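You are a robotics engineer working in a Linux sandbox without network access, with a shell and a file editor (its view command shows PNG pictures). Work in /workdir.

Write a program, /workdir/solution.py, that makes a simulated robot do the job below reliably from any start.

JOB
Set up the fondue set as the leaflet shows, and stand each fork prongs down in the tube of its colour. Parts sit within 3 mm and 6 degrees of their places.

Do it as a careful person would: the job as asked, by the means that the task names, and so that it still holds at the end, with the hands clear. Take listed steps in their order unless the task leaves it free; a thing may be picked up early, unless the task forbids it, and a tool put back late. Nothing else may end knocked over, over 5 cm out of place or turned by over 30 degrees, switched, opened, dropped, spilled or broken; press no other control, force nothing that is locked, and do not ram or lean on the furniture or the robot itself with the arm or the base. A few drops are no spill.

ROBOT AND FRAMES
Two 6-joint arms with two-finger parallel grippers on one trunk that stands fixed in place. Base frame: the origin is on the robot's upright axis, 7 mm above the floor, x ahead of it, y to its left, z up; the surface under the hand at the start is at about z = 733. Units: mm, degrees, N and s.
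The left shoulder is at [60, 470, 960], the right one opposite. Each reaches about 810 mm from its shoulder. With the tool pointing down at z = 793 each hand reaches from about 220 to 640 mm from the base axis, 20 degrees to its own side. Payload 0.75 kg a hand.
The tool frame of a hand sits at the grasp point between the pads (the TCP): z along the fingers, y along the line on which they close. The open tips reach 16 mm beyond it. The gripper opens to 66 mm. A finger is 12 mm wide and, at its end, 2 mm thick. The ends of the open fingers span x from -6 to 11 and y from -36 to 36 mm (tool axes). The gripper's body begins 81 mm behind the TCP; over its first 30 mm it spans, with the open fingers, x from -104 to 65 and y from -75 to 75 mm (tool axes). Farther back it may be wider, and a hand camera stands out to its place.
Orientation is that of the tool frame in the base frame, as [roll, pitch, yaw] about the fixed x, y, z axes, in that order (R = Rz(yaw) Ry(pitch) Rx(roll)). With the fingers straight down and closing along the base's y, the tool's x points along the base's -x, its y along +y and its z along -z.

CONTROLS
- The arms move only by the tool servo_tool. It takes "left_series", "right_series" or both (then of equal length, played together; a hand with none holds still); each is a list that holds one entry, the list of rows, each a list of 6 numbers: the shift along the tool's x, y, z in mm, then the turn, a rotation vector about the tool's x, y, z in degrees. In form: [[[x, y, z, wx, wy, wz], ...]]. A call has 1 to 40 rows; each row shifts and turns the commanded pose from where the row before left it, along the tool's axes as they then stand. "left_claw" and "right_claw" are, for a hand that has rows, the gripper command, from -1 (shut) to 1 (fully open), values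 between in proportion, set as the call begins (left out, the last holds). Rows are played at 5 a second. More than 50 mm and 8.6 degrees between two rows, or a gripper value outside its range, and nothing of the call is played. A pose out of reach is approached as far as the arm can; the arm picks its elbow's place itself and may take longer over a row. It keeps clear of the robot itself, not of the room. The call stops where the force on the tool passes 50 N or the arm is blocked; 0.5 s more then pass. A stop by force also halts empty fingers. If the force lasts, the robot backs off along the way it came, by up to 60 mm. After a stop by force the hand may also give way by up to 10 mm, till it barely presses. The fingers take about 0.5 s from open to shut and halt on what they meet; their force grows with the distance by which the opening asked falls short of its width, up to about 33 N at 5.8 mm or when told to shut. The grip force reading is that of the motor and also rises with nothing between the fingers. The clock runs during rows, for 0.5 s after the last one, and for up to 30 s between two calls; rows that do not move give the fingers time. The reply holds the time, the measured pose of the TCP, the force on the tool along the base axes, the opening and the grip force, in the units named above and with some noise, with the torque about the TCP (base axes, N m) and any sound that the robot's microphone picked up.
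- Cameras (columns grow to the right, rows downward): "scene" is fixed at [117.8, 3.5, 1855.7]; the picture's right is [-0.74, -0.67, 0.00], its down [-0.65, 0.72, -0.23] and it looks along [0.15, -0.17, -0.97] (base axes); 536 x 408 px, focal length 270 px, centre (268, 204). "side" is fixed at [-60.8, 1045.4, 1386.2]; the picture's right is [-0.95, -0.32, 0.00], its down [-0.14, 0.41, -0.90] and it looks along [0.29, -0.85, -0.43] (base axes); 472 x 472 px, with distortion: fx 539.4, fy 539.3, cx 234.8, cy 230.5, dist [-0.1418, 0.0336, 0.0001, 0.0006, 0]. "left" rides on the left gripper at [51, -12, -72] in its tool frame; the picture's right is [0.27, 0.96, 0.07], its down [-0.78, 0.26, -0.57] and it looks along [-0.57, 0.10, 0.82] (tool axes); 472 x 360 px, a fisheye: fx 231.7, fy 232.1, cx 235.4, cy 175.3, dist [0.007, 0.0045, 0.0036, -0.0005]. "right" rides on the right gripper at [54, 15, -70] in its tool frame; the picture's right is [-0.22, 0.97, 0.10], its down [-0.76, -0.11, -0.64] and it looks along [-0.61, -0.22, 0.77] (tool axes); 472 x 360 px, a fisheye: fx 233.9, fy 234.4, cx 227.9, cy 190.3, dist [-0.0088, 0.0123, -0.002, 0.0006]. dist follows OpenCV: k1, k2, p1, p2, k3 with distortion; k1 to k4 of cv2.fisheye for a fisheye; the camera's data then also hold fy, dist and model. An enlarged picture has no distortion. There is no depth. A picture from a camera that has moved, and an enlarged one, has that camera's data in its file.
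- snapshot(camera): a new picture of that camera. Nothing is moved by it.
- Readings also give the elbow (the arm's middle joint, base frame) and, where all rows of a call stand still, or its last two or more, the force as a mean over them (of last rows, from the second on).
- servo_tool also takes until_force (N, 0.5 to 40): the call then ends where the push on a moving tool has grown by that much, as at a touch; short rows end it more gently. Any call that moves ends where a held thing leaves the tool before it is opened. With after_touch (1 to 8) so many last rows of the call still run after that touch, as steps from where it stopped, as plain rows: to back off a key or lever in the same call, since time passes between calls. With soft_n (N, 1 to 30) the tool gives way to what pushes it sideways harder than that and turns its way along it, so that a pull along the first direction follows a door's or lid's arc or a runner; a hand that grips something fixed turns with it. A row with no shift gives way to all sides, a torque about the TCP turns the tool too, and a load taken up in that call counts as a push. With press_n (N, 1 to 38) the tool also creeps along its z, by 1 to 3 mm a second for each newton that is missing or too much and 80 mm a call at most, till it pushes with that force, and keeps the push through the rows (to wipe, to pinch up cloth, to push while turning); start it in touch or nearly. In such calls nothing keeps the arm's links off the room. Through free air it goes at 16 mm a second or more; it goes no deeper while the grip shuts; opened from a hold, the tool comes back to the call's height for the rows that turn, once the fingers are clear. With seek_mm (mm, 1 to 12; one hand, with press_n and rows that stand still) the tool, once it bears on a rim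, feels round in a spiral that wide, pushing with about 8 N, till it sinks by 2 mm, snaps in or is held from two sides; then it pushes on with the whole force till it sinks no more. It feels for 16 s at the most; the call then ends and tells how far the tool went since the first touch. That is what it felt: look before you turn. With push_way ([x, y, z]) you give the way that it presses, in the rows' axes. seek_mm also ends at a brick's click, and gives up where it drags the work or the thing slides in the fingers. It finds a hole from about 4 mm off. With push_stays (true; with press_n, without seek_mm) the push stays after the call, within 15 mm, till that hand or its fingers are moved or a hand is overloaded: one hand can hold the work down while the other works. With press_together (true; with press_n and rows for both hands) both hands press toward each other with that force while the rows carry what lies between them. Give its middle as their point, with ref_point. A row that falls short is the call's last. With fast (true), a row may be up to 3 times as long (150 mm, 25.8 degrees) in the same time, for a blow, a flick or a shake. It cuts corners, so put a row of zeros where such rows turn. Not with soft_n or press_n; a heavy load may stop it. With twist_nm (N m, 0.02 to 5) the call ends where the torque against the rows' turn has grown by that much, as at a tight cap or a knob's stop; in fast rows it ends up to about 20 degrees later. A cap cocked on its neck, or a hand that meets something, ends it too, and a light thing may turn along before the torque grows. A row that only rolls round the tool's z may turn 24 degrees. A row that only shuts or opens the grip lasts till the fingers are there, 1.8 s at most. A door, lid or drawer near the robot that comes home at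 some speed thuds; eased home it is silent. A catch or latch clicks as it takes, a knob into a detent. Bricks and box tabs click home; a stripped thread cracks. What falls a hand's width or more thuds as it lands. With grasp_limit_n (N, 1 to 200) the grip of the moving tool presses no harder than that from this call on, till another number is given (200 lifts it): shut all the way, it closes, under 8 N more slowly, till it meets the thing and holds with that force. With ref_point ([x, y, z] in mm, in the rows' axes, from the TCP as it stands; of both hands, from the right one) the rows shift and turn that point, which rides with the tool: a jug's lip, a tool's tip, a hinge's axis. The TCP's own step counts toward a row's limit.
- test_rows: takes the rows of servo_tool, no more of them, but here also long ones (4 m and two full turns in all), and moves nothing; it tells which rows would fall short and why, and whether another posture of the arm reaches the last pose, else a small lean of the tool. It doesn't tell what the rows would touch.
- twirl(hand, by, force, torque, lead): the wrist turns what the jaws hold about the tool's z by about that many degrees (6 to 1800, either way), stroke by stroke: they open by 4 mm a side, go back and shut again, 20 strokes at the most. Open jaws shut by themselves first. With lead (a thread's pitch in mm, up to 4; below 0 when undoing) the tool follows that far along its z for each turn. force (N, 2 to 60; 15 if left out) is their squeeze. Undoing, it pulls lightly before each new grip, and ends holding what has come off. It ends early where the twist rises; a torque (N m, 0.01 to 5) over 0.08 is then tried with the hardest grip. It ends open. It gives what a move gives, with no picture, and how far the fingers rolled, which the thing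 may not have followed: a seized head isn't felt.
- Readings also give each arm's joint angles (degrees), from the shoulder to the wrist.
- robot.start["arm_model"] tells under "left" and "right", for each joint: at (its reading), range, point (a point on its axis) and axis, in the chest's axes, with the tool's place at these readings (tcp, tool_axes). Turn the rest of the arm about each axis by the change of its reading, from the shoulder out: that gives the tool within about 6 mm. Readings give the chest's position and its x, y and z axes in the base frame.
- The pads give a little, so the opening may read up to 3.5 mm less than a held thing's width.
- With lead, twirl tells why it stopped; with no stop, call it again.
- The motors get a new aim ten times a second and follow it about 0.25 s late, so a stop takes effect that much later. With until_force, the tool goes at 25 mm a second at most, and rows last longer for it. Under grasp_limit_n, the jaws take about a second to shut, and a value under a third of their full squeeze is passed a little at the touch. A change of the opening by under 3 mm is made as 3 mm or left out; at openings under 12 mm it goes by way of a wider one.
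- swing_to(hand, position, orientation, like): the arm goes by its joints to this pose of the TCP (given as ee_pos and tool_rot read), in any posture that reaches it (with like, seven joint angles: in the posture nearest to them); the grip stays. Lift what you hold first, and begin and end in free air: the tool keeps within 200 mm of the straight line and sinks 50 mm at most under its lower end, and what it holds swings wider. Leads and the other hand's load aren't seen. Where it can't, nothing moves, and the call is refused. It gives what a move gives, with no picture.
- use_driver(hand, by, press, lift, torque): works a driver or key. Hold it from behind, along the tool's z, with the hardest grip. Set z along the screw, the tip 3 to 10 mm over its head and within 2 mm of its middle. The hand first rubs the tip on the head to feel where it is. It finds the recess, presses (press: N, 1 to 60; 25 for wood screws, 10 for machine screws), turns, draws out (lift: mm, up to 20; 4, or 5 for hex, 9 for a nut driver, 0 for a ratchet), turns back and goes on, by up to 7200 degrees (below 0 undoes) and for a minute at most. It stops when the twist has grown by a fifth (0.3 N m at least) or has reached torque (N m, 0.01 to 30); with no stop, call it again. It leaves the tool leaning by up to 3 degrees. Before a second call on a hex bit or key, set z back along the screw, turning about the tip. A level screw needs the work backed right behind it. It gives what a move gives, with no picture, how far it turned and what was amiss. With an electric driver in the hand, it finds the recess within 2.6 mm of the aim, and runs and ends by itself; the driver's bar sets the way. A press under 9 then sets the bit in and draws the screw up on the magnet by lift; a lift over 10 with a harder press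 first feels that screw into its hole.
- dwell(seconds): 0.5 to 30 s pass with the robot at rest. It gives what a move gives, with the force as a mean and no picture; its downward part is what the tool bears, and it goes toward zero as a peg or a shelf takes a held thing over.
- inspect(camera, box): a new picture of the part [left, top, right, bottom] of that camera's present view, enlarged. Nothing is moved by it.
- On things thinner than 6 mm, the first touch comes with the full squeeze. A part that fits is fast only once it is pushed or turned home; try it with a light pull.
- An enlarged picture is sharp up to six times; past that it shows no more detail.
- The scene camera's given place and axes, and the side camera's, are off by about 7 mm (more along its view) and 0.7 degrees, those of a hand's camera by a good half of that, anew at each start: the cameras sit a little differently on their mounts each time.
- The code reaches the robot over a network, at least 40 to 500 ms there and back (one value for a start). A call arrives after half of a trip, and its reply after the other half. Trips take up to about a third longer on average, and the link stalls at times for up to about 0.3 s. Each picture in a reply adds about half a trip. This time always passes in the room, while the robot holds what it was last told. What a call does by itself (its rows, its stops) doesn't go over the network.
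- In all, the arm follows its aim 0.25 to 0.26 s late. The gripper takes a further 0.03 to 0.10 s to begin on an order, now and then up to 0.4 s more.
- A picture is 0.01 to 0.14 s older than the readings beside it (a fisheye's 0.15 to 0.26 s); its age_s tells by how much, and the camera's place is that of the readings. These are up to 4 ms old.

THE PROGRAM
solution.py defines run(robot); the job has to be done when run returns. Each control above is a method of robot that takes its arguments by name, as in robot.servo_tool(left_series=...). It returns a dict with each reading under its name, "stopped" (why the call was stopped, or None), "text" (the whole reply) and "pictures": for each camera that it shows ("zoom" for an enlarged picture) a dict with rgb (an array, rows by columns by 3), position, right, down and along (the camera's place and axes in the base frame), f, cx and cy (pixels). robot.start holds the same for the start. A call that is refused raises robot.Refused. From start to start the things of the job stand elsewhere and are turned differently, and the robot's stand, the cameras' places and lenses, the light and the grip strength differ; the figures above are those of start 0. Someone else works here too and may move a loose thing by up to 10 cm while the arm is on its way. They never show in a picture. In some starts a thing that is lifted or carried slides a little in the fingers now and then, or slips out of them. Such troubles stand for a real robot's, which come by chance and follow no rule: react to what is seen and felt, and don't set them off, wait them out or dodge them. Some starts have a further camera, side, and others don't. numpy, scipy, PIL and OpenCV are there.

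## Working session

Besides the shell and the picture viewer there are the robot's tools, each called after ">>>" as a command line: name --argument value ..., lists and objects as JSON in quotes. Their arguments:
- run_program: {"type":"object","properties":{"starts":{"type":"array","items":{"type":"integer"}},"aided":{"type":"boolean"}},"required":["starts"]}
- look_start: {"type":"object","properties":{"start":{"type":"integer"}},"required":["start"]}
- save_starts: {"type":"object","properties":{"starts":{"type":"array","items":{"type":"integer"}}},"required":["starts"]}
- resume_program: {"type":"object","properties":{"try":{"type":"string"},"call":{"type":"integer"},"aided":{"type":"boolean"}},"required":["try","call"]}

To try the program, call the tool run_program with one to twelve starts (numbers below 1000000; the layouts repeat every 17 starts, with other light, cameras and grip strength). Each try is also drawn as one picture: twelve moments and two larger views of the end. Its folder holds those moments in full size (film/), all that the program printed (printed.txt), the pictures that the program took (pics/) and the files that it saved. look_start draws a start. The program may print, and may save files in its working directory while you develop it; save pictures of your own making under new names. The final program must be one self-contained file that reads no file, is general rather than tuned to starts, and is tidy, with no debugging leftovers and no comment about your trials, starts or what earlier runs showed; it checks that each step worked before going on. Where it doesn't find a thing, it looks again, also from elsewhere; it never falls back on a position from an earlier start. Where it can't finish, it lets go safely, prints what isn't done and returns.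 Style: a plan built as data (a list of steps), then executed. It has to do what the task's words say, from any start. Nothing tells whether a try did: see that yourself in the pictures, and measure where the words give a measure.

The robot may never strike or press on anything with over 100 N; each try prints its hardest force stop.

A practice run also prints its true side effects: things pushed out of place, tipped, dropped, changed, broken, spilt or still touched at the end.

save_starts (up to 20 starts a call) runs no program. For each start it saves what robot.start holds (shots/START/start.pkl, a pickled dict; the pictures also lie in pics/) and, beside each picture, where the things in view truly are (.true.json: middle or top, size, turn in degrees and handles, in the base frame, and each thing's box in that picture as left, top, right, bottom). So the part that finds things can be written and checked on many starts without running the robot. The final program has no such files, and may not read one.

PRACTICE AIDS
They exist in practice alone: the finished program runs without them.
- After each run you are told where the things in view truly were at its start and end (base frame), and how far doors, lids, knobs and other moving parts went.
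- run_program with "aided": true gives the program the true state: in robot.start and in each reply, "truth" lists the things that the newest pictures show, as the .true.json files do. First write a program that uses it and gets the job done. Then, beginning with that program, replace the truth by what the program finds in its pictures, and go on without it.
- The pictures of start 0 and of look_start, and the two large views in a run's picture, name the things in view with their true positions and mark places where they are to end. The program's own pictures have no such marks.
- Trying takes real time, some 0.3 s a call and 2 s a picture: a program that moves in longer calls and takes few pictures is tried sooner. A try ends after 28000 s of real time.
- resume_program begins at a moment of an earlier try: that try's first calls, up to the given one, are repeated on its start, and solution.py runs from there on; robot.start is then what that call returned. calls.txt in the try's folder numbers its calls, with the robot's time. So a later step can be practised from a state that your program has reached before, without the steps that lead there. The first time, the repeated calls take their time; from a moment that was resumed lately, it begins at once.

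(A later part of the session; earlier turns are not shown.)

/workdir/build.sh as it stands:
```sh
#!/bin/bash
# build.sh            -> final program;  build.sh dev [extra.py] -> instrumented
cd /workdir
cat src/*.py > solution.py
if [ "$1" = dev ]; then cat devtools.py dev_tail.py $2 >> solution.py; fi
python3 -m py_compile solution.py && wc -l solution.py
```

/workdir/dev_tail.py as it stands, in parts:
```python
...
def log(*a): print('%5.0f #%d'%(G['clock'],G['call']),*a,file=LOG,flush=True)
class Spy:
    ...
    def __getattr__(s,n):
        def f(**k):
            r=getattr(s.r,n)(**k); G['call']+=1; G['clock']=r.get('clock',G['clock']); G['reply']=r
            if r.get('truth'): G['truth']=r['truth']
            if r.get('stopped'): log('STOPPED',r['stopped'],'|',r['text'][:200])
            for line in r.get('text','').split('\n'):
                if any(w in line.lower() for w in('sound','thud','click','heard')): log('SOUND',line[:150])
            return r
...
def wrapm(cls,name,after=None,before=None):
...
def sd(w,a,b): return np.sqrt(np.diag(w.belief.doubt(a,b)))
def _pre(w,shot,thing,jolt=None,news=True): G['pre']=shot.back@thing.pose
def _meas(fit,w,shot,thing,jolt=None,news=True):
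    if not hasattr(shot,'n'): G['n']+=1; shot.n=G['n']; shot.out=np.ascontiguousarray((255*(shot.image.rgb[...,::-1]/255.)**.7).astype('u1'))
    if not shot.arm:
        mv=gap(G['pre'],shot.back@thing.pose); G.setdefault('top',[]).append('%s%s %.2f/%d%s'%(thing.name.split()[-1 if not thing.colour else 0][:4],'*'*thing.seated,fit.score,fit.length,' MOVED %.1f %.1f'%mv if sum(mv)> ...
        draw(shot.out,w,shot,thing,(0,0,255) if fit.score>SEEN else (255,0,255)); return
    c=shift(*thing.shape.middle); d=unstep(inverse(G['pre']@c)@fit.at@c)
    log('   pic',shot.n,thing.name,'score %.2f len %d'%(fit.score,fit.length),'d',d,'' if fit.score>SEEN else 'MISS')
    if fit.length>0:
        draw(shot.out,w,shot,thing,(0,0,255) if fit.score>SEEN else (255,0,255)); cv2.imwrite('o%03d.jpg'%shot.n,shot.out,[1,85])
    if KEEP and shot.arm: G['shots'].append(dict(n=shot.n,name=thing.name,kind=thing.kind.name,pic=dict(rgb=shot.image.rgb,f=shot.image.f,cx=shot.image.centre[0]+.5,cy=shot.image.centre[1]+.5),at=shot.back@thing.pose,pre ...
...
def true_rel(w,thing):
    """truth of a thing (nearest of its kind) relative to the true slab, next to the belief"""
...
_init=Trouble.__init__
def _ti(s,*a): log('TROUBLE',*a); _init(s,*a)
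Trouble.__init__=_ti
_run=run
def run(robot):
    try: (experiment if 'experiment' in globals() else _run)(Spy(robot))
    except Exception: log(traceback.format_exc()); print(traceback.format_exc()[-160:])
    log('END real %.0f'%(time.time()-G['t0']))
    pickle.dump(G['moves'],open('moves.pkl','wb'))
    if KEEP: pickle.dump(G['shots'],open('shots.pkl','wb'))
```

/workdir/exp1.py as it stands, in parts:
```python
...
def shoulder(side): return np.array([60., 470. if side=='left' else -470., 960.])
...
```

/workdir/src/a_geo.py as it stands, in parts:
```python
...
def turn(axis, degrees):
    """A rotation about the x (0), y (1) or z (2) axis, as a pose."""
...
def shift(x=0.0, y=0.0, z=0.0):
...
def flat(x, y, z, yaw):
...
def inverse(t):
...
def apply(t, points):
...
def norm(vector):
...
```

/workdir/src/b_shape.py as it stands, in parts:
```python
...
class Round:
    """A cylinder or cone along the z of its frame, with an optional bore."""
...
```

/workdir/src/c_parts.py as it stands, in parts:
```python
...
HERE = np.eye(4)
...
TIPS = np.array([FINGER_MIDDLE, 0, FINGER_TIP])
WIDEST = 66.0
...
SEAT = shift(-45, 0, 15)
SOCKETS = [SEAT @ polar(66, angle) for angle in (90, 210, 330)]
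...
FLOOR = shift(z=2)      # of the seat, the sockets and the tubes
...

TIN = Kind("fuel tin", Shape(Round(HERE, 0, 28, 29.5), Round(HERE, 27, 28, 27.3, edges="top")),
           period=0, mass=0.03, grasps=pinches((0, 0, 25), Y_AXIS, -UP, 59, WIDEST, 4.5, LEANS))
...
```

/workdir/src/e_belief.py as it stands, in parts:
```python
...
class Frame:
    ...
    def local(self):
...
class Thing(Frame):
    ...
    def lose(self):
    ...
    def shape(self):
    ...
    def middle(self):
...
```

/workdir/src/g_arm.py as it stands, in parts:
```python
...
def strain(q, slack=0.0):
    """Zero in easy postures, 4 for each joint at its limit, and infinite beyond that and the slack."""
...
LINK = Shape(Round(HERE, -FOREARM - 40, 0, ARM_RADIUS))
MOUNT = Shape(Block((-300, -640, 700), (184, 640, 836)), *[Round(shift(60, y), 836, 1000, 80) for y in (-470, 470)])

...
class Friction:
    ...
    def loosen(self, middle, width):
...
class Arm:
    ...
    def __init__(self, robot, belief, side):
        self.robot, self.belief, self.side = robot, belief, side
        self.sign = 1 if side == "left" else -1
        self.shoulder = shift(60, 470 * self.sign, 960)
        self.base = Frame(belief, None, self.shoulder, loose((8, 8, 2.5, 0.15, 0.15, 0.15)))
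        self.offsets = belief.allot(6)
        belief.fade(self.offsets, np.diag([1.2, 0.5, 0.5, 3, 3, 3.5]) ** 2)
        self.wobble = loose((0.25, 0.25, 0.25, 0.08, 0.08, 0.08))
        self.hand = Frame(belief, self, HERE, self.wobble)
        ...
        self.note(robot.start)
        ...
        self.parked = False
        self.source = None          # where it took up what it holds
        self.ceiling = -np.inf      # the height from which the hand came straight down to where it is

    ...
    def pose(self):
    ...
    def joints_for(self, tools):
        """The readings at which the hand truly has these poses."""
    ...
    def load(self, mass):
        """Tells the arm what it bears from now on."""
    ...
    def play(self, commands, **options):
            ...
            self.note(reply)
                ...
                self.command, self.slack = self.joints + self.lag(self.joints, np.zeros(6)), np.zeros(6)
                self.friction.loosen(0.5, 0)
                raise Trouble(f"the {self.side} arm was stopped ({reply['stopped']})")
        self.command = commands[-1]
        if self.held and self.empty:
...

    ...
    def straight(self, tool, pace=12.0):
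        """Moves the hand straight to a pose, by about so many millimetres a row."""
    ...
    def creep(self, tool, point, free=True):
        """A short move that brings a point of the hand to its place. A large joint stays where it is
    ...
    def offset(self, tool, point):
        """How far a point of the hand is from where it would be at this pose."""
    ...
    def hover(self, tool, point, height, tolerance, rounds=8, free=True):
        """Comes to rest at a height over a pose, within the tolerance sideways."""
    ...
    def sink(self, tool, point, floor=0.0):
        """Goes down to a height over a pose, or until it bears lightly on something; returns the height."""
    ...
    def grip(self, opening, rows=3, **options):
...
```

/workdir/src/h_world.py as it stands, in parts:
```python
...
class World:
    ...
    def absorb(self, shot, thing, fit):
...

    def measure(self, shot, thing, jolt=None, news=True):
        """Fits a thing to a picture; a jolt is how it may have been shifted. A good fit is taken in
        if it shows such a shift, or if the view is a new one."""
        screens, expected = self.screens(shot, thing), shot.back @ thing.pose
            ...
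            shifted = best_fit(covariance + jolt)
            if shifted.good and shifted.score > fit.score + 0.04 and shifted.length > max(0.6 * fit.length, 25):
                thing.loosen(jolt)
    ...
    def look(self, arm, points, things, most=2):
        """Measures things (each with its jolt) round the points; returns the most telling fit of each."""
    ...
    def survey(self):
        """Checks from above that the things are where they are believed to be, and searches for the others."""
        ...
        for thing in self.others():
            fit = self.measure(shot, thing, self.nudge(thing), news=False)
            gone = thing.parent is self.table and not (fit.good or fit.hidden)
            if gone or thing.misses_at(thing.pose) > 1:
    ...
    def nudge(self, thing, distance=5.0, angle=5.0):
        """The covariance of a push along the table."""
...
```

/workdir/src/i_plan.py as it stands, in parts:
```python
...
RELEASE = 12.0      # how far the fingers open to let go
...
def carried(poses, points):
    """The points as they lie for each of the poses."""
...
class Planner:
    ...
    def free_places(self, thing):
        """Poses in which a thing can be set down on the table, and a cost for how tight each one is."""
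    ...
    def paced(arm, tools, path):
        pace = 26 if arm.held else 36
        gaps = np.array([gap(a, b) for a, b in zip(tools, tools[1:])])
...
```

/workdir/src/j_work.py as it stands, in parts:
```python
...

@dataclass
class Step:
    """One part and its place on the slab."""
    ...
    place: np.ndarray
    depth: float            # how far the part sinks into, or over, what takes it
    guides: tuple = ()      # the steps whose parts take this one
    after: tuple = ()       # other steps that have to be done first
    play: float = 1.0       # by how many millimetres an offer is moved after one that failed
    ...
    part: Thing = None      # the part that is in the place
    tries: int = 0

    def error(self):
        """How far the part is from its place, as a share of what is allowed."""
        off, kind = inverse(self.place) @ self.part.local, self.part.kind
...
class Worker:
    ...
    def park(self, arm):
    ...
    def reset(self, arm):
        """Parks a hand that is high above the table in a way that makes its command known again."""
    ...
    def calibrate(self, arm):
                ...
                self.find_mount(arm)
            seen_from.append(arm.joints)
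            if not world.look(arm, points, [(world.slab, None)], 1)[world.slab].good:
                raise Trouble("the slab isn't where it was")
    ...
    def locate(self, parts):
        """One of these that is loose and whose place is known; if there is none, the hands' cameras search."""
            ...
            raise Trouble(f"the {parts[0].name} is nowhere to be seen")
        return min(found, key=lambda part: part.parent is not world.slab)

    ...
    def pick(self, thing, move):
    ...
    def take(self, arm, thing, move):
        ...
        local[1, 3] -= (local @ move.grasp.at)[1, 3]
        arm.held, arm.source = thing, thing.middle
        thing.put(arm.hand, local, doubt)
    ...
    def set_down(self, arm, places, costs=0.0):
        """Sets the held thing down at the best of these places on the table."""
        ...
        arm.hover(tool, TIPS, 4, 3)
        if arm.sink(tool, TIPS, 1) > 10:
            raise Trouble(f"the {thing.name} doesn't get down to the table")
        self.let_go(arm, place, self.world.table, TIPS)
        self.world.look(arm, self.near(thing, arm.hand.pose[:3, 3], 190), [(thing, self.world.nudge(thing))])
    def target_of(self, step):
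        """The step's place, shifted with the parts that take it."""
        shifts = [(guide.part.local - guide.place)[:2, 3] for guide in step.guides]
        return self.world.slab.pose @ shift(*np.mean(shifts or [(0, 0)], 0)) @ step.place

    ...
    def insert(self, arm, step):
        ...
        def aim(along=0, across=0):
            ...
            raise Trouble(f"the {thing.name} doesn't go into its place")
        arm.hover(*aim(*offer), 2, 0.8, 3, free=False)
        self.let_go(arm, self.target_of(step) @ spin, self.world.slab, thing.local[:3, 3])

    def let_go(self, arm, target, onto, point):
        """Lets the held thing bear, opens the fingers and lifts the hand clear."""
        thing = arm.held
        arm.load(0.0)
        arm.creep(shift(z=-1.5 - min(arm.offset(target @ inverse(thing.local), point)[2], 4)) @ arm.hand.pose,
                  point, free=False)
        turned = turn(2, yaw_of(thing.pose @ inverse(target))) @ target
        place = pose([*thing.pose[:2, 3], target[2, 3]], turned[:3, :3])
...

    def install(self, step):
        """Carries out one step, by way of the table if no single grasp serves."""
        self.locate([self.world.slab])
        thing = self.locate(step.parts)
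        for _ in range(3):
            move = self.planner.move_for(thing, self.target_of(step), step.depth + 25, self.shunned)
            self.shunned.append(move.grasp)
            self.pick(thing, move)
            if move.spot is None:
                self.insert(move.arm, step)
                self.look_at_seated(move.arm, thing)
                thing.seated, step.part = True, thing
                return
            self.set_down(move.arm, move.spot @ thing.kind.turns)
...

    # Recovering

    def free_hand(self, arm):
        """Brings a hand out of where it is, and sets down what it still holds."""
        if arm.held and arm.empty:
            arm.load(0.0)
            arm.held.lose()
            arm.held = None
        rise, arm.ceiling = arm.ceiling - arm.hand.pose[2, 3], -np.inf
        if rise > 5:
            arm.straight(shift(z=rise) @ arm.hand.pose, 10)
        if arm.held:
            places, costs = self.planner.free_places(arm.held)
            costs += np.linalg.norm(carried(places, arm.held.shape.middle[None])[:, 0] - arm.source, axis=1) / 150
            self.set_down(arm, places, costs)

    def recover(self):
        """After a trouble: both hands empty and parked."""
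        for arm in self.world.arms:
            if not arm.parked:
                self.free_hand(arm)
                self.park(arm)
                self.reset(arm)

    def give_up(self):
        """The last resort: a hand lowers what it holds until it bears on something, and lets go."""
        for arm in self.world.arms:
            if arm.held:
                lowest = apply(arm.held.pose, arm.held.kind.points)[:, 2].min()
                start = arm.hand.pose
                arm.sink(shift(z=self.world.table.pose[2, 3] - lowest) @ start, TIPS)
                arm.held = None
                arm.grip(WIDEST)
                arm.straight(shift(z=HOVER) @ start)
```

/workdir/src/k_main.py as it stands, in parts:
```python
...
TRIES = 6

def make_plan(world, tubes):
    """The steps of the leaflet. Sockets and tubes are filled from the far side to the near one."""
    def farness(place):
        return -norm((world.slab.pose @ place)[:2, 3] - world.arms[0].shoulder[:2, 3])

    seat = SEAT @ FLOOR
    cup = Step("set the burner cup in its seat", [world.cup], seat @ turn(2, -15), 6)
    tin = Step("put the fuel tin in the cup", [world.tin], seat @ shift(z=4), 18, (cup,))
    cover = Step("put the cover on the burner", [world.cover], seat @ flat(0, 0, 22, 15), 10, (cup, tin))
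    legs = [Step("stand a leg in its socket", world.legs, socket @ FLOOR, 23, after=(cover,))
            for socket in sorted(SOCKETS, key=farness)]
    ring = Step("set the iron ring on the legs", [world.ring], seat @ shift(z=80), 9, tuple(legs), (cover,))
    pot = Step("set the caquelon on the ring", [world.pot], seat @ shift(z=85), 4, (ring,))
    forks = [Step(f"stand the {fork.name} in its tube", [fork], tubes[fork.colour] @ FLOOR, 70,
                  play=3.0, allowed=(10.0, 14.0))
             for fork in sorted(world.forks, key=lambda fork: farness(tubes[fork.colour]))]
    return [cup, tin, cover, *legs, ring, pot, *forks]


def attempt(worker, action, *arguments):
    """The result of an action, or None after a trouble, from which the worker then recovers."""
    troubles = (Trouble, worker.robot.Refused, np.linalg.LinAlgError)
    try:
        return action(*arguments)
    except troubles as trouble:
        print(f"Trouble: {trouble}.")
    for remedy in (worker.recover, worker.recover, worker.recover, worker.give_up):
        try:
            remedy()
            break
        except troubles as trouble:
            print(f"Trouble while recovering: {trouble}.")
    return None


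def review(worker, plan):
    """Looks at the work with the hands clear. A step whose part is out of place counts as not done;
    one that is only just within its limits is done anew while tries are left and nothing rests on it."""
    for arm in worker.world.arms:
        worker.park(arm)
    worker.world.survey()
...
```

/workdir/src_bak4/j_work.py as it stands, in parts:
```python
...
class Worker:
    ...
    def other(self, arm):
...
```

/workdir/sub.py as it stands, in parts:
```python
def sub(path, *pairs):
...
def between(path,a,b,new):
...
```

>>> run_program --starts '[17]' --aided true

```text
start 17: the program ran to its end; ended at 23 s after 75 calls; force stops 0; side effects: none; picture: runs/023_start17/film.png
truly, at the start (base frame, mm): slate slab middle [468.0, -141.0, 777.0], turned 60.0 degrees; burner cup middle [236.0, -132.0, 744.0], turned -96.0 degrees; fuel paste tin middle [240.0, -341.0, 747.0], turned -70.0 degrees; burner cover middle [274.0, 34.0, 741.0], turned 176.0 degrees; stove leg middle [264.0, -453.0, 783.0], turned -74.0 degrees; stove leg middle [243.0, -489.0, 783.0], turned 43.0 degrees; stove leg middle [221.0, -526.0, 783.0], turned 84.0 degrees; iron ring middle [460.0, 202.0, 748.0], turned 83.0 degrees; small caquelon middle [485.0, -463.0, 767.0], turned -136.0 degrees; long fork middle [279.0, 237.0, 739.0], turned -88.0 degrees; long fork middle [228.0, 217.0, 739.0], turned -88.0 degrees; long fork middle [347.0, 163.0, 739.0], turned -92.0 degrees; long fork middle [312.0, 220.0, 739.0], turned -95.0 degrees; wooden rest middle [464.0, 201.0, 739.0], turned -112.0 degrees; leaflet middle [758.0, -66.0, 866.0], turned -94.0 degrees; leg block middle [243.0, -489.0, 746.0], turned -120.0 degrees
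truly, at the end (base frame, mm): slate slab middle [468.0, -141.0, 777.0], turned 60.0 degrees; burner cup middle [236.0, -132.0, 744.0], turned -96.0 degrees; fuel paste tin middle [240.0, -341.0, 747.0], turned -70.0 degrees; burner cover middle [274.0, 34.0, 741.0], turned 176.0 degrees; stove leg middle [264.0, -453.0, 783.0], turned -74.0 degrees; stove leg middle [243.0, -489.0, 783.0], turned 43.0 degrees; stove leg middle [221.0, -526.0, 783.0], turned 84.0 degrees; iron ring middle [460.0, 202.0, 748.0], turned 83.0 degrees; small caquelon middle [485.0, -463.0, 767.0], turned -136.0 degrees; long fork middle [279.0, 237.0, 739.0], turned -88.0 degrees; long fork middle [228.0, 217.0, 739.0], turned -88.0 degrees; long fork middle [347.0, 163.0, 739.0], turned -92.0 degrees; long fork middle [312.0, 220.0, 739.0], turned -95.0 degrees; wooden rest middle [464.0, 201.0, 739.0], turned -112.0 degrees; leaflet middle [758.0, -66.0, 866.0], turned -94.0 degrees; leg block middle [243.0, -489.0, 746.0], turned -120.0 degrees
```

```bash
cd /workdir && cat runs/023*/log.txt | cut -c1-330
```

```text
    4 #2    grip 66 -> 66.0 0.0
    4 #8 66 260 10 -90  | z745 250/260 | z765 245/260 | z785 230/245 | z810 225/240 | z840 210/220 | z880 -/-
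    4 #14 66 210 -10 -90  | z745 250/260 | z765 245/260 | z785 235/245 | z810 225/240 | z840 215/220 | z880 -/-
    4 #20 66 210 -30 -90  | z745 250/260 | z765 250/260 | z785 235/260 | z810 230/245 | z840 215/225 | z880 -/-
    4 #26 66 50 -10 -90  | z745 250/260 | z765 245/260 | z785 235/245 | z810 225/240 | z840 215/220 | z880 -/-
    4 #32 66 50 0 180  | z745 210/295 | z765 200/210 | z785 200/210 | z810 190/205 | z840 180/190 | z880 -/-
    4 #38 66 50 0 0  | z745 240/260 | z765 230/255 | z785 200/215 | z810 190/205 | z840 185/195 | z880 -/-
   14 #39    grip 22 -> 22.0 0.1
   14 #45 22 260 10 -90  | z745 250/260 | z765 245/260 | z785 210/220 | z810 205/220 | z840 190/200 | z880 -/-
   14 #51 22 210 -10 -90  | z745 250/260 | z765 245/260 | z785 210/220 | z810 205/220 | z840 190/200 | z880 -/-
   14 #57 22 210 -30 -90  | z745 250/260 | z765 250/260 | z785 210/260 | z810 210/220 | z840 195/205 | z880 -/-
   14 #63 22 50 -10 -90  | z745 250/260 | z765 245/260 | z785 210/220 | z810 205/220 | z840 190/200 | z880 -/-
   14 #69 22 50 0 180  | z745 210/295 | z765 200/210 | z785 200/210 | z810 190/205 | z840 180/190 | z880 -/-
   14 #75 22 50 0 0  | z745 240/260 | z765 230/255 | z785 200/215 | z810 190/205 | z840 185/195 | z880 -/-
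   14 #75 END real 19
```

```bash
cd /workdir && grep -B8 -A12 'STOPPED' runs/020_start4/log.txt | grep -v '^right_' | cut -c1-170; python - <<'E'
from sub import *
sub('src/c_parts.py',('Round(HERE, 0, 28, 29.5), Round(HERE, 27, 28, 27.3, edges="top")','Round(HERE, 0, 28, 29.25), Round(HERE, 27, 28, 27.05, edges="top")'))
sub('src/g_arm.py',
('(184, 640, 836)), *[Round(shift(60, y), 836,','(180, 640, 831)), *[Round(shift(60, y), 831,'),
('''        self.source = None          # where it took up what it holds
''','''        self.haste = 1.0            # the share of its full speed at which it travels
        self.source = None          # the frame in which, and the pose at which, it took up what it holds
'''),
('''                self.friction.loosen(0.5, 0)
''','''                self.friction.loosen(0.5, 0)
                self.haste = self.haste if self.empty else 0.65
'''))
sub('src/i_plan.py',('pace = 26 if arm.held else 36','pace = arm.haste * (26 if arm.held else 36)'))
sub('src/h_world.py',
('''    def measure(self, shot, thing, jolt=None, news=True):
        """Fits a thing to a picture; a jolt is how it may have been shifted. A good fit is taken in
        if it shows such a shift, or if the view is a new one."""''','''    def measure(self, shot, thing, jolt=None, news=True, margin=0.04):
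        """Fits a thing to a picture; a jolt is how it may have been shifted, which has to fit better by a margin.
        A good fit is taken in if it shows such a shift, or if the view is a new one."""'''),
('fit.score + 0.04 and','fit.score + margin and'),
('''            fit = self.measure(shot, thing, self.nudge(thing), news=False)
''','''            fit = self.measure(shot, thing, news=False)
            if thing.parent is self.table or thing.parent is self.slab and fit.length > 600:
                fit = self.measure(shot, thing, self.nudge(thing), False, 0.2 if thing.seated else 0.06)
'''))
sub('src/j_work.py',
('''    tries: int = 0

''','''    tries: int = 0
    done: bool = False

'''),
('''    depth: float            # how far the part sinks into, or over, what takes it
''','''    depth: float            # how far the part sinks into, or over, what takes it
    stage: int = 0          # the steps of one stage may come in any order
'''),
('''            seen_from.append(arm.joints)
            if not world.look(arm, points, [(world.slab, None)], 1)''','''                arm.grip(WIDEST)
            seen_from.append(arm.joints)
            if not world.look(arm, points, [(world.slab, None)], 1)'''),
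('return min(found, key=lambda part: part.parent is not world.slab)','return found[0]'),
('arm.held, arm.source = thing, thing.middle','arm.held, arm.source = thing, (thing.parent, thing.pose)'),
('''        if arm.sink(tool, TIPS, 1) > 10:''','''        if arm.sink(tool, TIPS, -1) > 10:'''),
('self.let_go(arm, place, self.world.table, TIPS)','self.let_go(arm, place, self.world.table)'),
('''        arm.hover(*aim(*offer), 2, 0.8, 3, free=False)
        self.let_go(arm, self.target_of(step) @ spin, self.world.slab, thing.local[:3, 3])

    def let_go(self, arm, target, onto, point):
        """Lets the held thing bear, opens the fingers and lifts the hand clear."""
        thing = arm.held
        arm.load(0.0)
        arm.creep(shift(z=-1.5 - min(arm.offset(target @ inverse(thing.local), point)[2], 4)) @ arm.hand.pose,
                  point, free=False)
''','''        arm.hover(*aim(*offer), 0.6, 0.8 * step.play, 5, free=False)
        self.let_go(arm, self.target_of(step) @ spin, self.world.slab)

    def let_go(self, arm, target, onto):
        """Opens the fingers and lifts the hand clear."""
        thing = arm.held
        arm.load(0.0)
'''),
('''        """The step's place, shifted with the parts that take it."""''','''        """The step's place, shifted toward the parts that take it."""'''),
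('np.mean(shifts or [(0, 0)], 0)','np.mean([(0, 0), *shifts], 0)'),
('''        thing = self.locate(step.parts)
''','''        thing = step.part or self.locate(step.parts)
'''),
('''            self.pick(thing, move)
''','''            self.pick(thing, move)
'''),
('''                thing.seated, step.part = True, thing
                return''','''                self.bed(thing, step.place)
                thing.seated, step.part, self.shunned = True, thing, []
                return'''),
('''    def install(self, step):''','''    def bed(self, thing, place):
        """A part that seems to be about as low as its place, or lower, rests on what takes it."""
        if thing.local[2, 3] - place[2, 3] < 1.2:
            at = shift(z=place[2, 3] - thing.local[2, 3]) @ thing.local
            self.world.belief.absorb(thing, self.world.slab, at, np.diag([0, 0, 10, 0, 0, 0]))

    def install(self, step):'''),
)
between('src/j_work.py','    # Recovering\n',None,'''    # Recovering

    def look_over(self):
        for arm in self.world.arms:
            self.park(arm)
        self.world.survey()

    @staticmethod
    def back_off(arm):
        """Lifts a hand to the height from which it came down, and notes if it has lost its load."""
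        if arm.held and arm.empty:
            arm.load(0.0)
            arm.held.lose()
            arm.held = None
        rise, arm.ceiling = arm.ceiling - arm.hand.pose[2, 3], -np.inf
        if rise > 5:
            arm.straight(shift(z=rise) @ arm.hand.pose, 10)

    def put_back(self, arm):
        """Sets the held thing down where it was taken, or on free table near there."""
        thing, (support, source) = arm.held, arm.source
        places, costs = self.planner.free_places(thing)
        costs += np.linalg.norm(carried(places, thing.shape.middle[None])[:, 0] - apply(source, thing.shape.middle),
                                axis=1) / 150
        if support is self.world.table:
            places, costs = np.concatenate([places, [source]]), np.append(costs, 0)
        turns = thing.kind.turns
        self.set_down(arm, (places[:, None] @ turns).reshape(-1, 4, 4), np.repeat(costs, len(turns)))

    def recover(self):
        """After a trouble: both hands empty and parked."""
        for arm in self.world.arms:
            if not arm.parked:
                self.back_off(arm)
                if arm.held:
                    self.put_back(arm)
                self.park(arm)
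                self.reset(arm)

    def retreat(self):
        """The last resort: a hand lowers what it holds until it bears on something, lets go, rises and swings away."""
        for arm in self.world.arms:
            start, table = arm.hand.pose, self.world.table.pose[2, 3]
            if arm.held:
                lowest = apply(arm.held.pose, arm.held.kind.points)[:, 2].min()
                arm.held.lose()
                arm.held = None
                arm.sink(shift(z=table - lowest) @ start, TIPS)
                arm.grip(arm.opening + RELEASE)
            if not arm.parked:
                tools = np.array([shift(z=rise) @ start for rise in np.arange(0, max(table + 300 - start[2, 3], 1), 20)])
                arm.straight(tools[np.isfinite(strain(arm.joints_for(tools), 7)).cumprod().sum() - 1])
                self.reset(arm)
''')
between('src/k_main.py','def make_plan',None,'''def make_plan(world, tubes):
    """The steps of the leaflet. Sockets and tubes are filled from the far side to the near one."""
    def farness(place):
        return -norm((world.slab.pose @ place)[:2, 3] - world.arms[0].shoulder[:2, 3])

    seat = SEAT @ FLOOR
    cup = Step("set the burner cup in its seat", [world.cup], seat @ turn(2, -15), 6, 1)
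    tin = Step("put the fuel tin in the cup", [world.tin], seat @ shift(z=4), 18, 2, (cup,))
    cover = Step("put the cover on the burner", [world.cover], seat @ flat(0, 0, 22, 15), 10, 3, (cup, tin))
    legs = [Step("stand a leg in its socket", world.legs, socket @ FLOOR, 23, 4)
            for socket in sorted(SOCKETS, key=farness)]
    ring = Step("set the iron ring on the legs", [world.ring], seat @ shift(z=80), 9, 5, tuple(legs), (cover,))
    pot = Step("set the caquelon on the ring", [world.pot], seat @ shift(z=85), 4, 6, (ring,))
    forks = [Step(f"stand the {fork.name} in its tube", [fork], tubes[fork.colour] @ FLOOR, 70, 7,
                  play=3.0, allowed=(10.0, 14.0))
             for fork in sorted(world.forks, key=lambda fork: farness(tubes[fork.colour]))]
    return [cup, tin, cover, *legs, ring, pot, *forks]


def attempt(worker, action, *arguments):
    """The result of an action, or None after a trouble, from which the worker then recovers."""
    troubles = (Trouble, worker.robot.Refused, np.linalg.LinAlgError)
    try:
        return action(*arguments)
    except troubles as trouble:
        print(f"Trouble: {trouble}.")
    for remedy in (worker.recover, worker.recover, worker.recover, worker.retreat):
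        with contextlib.suppress(*troubles):
            remedy()
            break
    return None


def judge(plan):
    """A step is done if its part is in its place. One that is only just within its limits
    is done anew while tries are left and nothing rests on it."""
    for step in plan:
        if step.part and not step.part.seated:
            step.part = None
        covered = any(later.part and step in later.guides + later.after for later in plan)
        step.done = bool(step.part) and (covered or step.tries == TRIES
                                         or step.error() < min(0.6 + 0.1 * step.tries, 1.0))


def next_step(plan):
    ready = [step for step in plan
             if not step.done and step.tries < TRIES and all(other.done for other in step.guides + step.after)]
    return min(ready, key=lambda step: (step.stage, step.tries // 2), default=None)


def run(robot):
    worker = Worker(robot)
    tubes = next(filter(None, (attempt(worker, worker.prepare) for _ in range(TRIES))), None)
    if not tubes:
        print("Not done: everything, since the slab wasn't found.")
        return
    plan = make_plan(worker.world, tubes)
    while step := next_step(plan):
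        step.tries += 1
        attempt(worker, worker.install, step)
        attempt(worker, worker.look_over)
        judge(plan)
    undone = [step.text for step in plan if not step.part or step.error() > 1]
    print("Not done: " + "; ".join(undone) + "." if undone else "The fondue set is set up.")
''')
sub('src/j_work.py',('@dataclass\nclass Step:','@dataclass(eq=False)\nclass Step:'))
sub('dev_tail.py',('def _pre(w,shot,thing,jolt=None,news=True):','def _pre(w,shot,thing,jolt=None,news=True,margin=0):'),
('def _meas(fit,w,shot,thing,jolt=None,news=True):\n','def _meas(fit,w,shot,thing,jolt=None,news=True,margin=0):\n    G["w"]=w\n    if not shot.arm and jolt is None and (thing.parent is w.table or thing.parent is w.slab and fit.length>600): return\n'),
("def _ti(s,*a): log('TROUBLE',*a); _init(s,*a)","""def dump(w,name):
    fr=[w.table,w.overhead]+w.things+[f for a in w.arms for f in(a.base,a.hand,a.camera)]; ix=lambda f:next((i for i,g in enumerate(fr) if g is f),None)
    pickle.dump(dict(mean=w.belief.mean,cov=w.belief.covariance,frames=[(ix(f.parent),f.nominal,getattr(f,'seated',0)) for f in fr],arms=[dict(joints=a.joints,opening=a.opening,claw=a.claw,parked=a.parked,held=ix(a.held)) for a in w.arms],ground=G.get('ground')),open(name,'wb'))
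wrapm(Planner,'mark_ground',lambda r,p:G.update(ground=p.ground))
def _ti(s,*a):
    log('TROUBLE',*a); _init(s,*a)
    if 'w' in G: dump(G['w'],'state%d.pkl'%G['call'])"""),
("log('STOPPED',r['stopped'],'|',r['text'][:200])","log('STOPPED',r['text'][:330].replace('\\n',' '))"),
("def run(robot):\n","def run(robot):\n    pickle.dump({k:v for k,v in robot.start.items()},open('start.pkl','wb'))\n"),
)
E
head -22 src/a_geo.py
```

```text
  489 #341    pic 58 iron ring score 0.79 len 537 d [ 1.6  0.8  0.3  0.1  0.  -0.1] 
  489 #341    pic 59 iron ring score 0.73 len 173 d [-0.9 -0.8  0.  -0.   0.   0. ] 
  489 #341    iron ring tilt 0.2 true [ -61.1 -196.5    2.5] yaw 132 tilt 0 belief-true [-1.6  0.2 -0.1]
  491 #342      creep err [ 0.8  0.3 -0.8] 0.6 sl 0+0--0 open 43.7
  491 #342    hover 4 [0.8 0.3 3.2]
  492 #343      creep err [ 0.4  0.3 -0.3] 0.8 sl 0+0+-- open 43.7
  492 #343    sink [ 0.4  0.3 -0.3]
  493 #344    grip 0 -> 28.3 32.2
  496 #345 STOPPED stopped in row 9 (right hand): the held thing left the tool; the commanded pose is now the measured one | clock: 496.2
left_ee_pos: [240.6, 676.4, 1084.0]
left_tool_rot: [-176.6, 0.5, -127.5]
left_wrist_force: [1.9, 2.4, 3.1]
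left_moment: [-0.26, 0.11, -0.05]
left_opening: 37.9
left_grip_force: 0.0
left_j
  496 #345 TROUBLE the right arm was stopped (stopped in row 9 (right hand): the held thing left the tool; the commanded pose is now the measured one)
  502 #357 find iron ring (array([358.5, -70.5, 732.7]), 0, 'true [ -62.8 -195.     2.5] yaw 131 tilt 0 belief-true [-1.5  0.2 -0.4]')
  502 #357 survey slab 0.70/2527, leaf 0.60/1671, caqu 0.73/1348, rest 0.74/1125, bloc 0.69/548, cove* 0.61/728, cup* 0.79/136, tin* 0.00/0, red 0.62/543, yell 0.63/608, 
  502 #357 MOVE iron ring right cost 1.5 grasp 130 final real 438
  513 #358    travel right err [ 0.5 -0.2  1. ] q [ 59  36  91  -4  57 -34] open 44.4
"""Sets up the fondue set as its leaflet shows and stands the forks in their tubes.

Every part is a small solid model. The edges of these models are fitted to the pictures, and one
filter keeps the poses of the parts together with the errors of the cameras and of the arms.
"""

import functools
import itertools
import math
from dataclasses import dataclass, field

import cv2
import numpy as np
from scipy.spatial.transform import Rotation

# ---------------------------------------------------------------------------
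# Poses: 4 x 4 matrices, millimetres and degrees
# ---------------------------------------------------------------------------

UP = np.array([0.0, 0.0, 1.0])
```

```bash
cd /workdir && sed -i 's/^import functools/import contextlib\nimport functools/' src/a_geo.py && sed -i 's/self.haste = self.haste if self.empty else 0.65/self.haste = 0.7/' src/g_arm.py && cat >> dev_tail.py <<'E'
_print=print
def print(*a,**k):
    if 'file' in k or not str(a[0]).startswith('Trouble'): _print(*a,**k)
_mk=make_plan
def make_plan(w,t): G['plan']=_mk(w,t); return G['plan']
def final():
    w=G.get('w')
    for st in G.get('plan',[]):
        if st.part: log('FINAL',st.part.name,'tries',st.tries,'error %.2f'%st.error(),true_rel(w,st.part))
E
sed -i "s/^    log('END real/    final(); log('END real/" dev_tail.py; rm -rf runs/00* runs/01* runs/02[0-3]*/pics; ./build.sh dev; df -h /workdir | tail -1
```

```text
2195 solution.py
/dev/vda        252G  1.8G   80G   3% /
```

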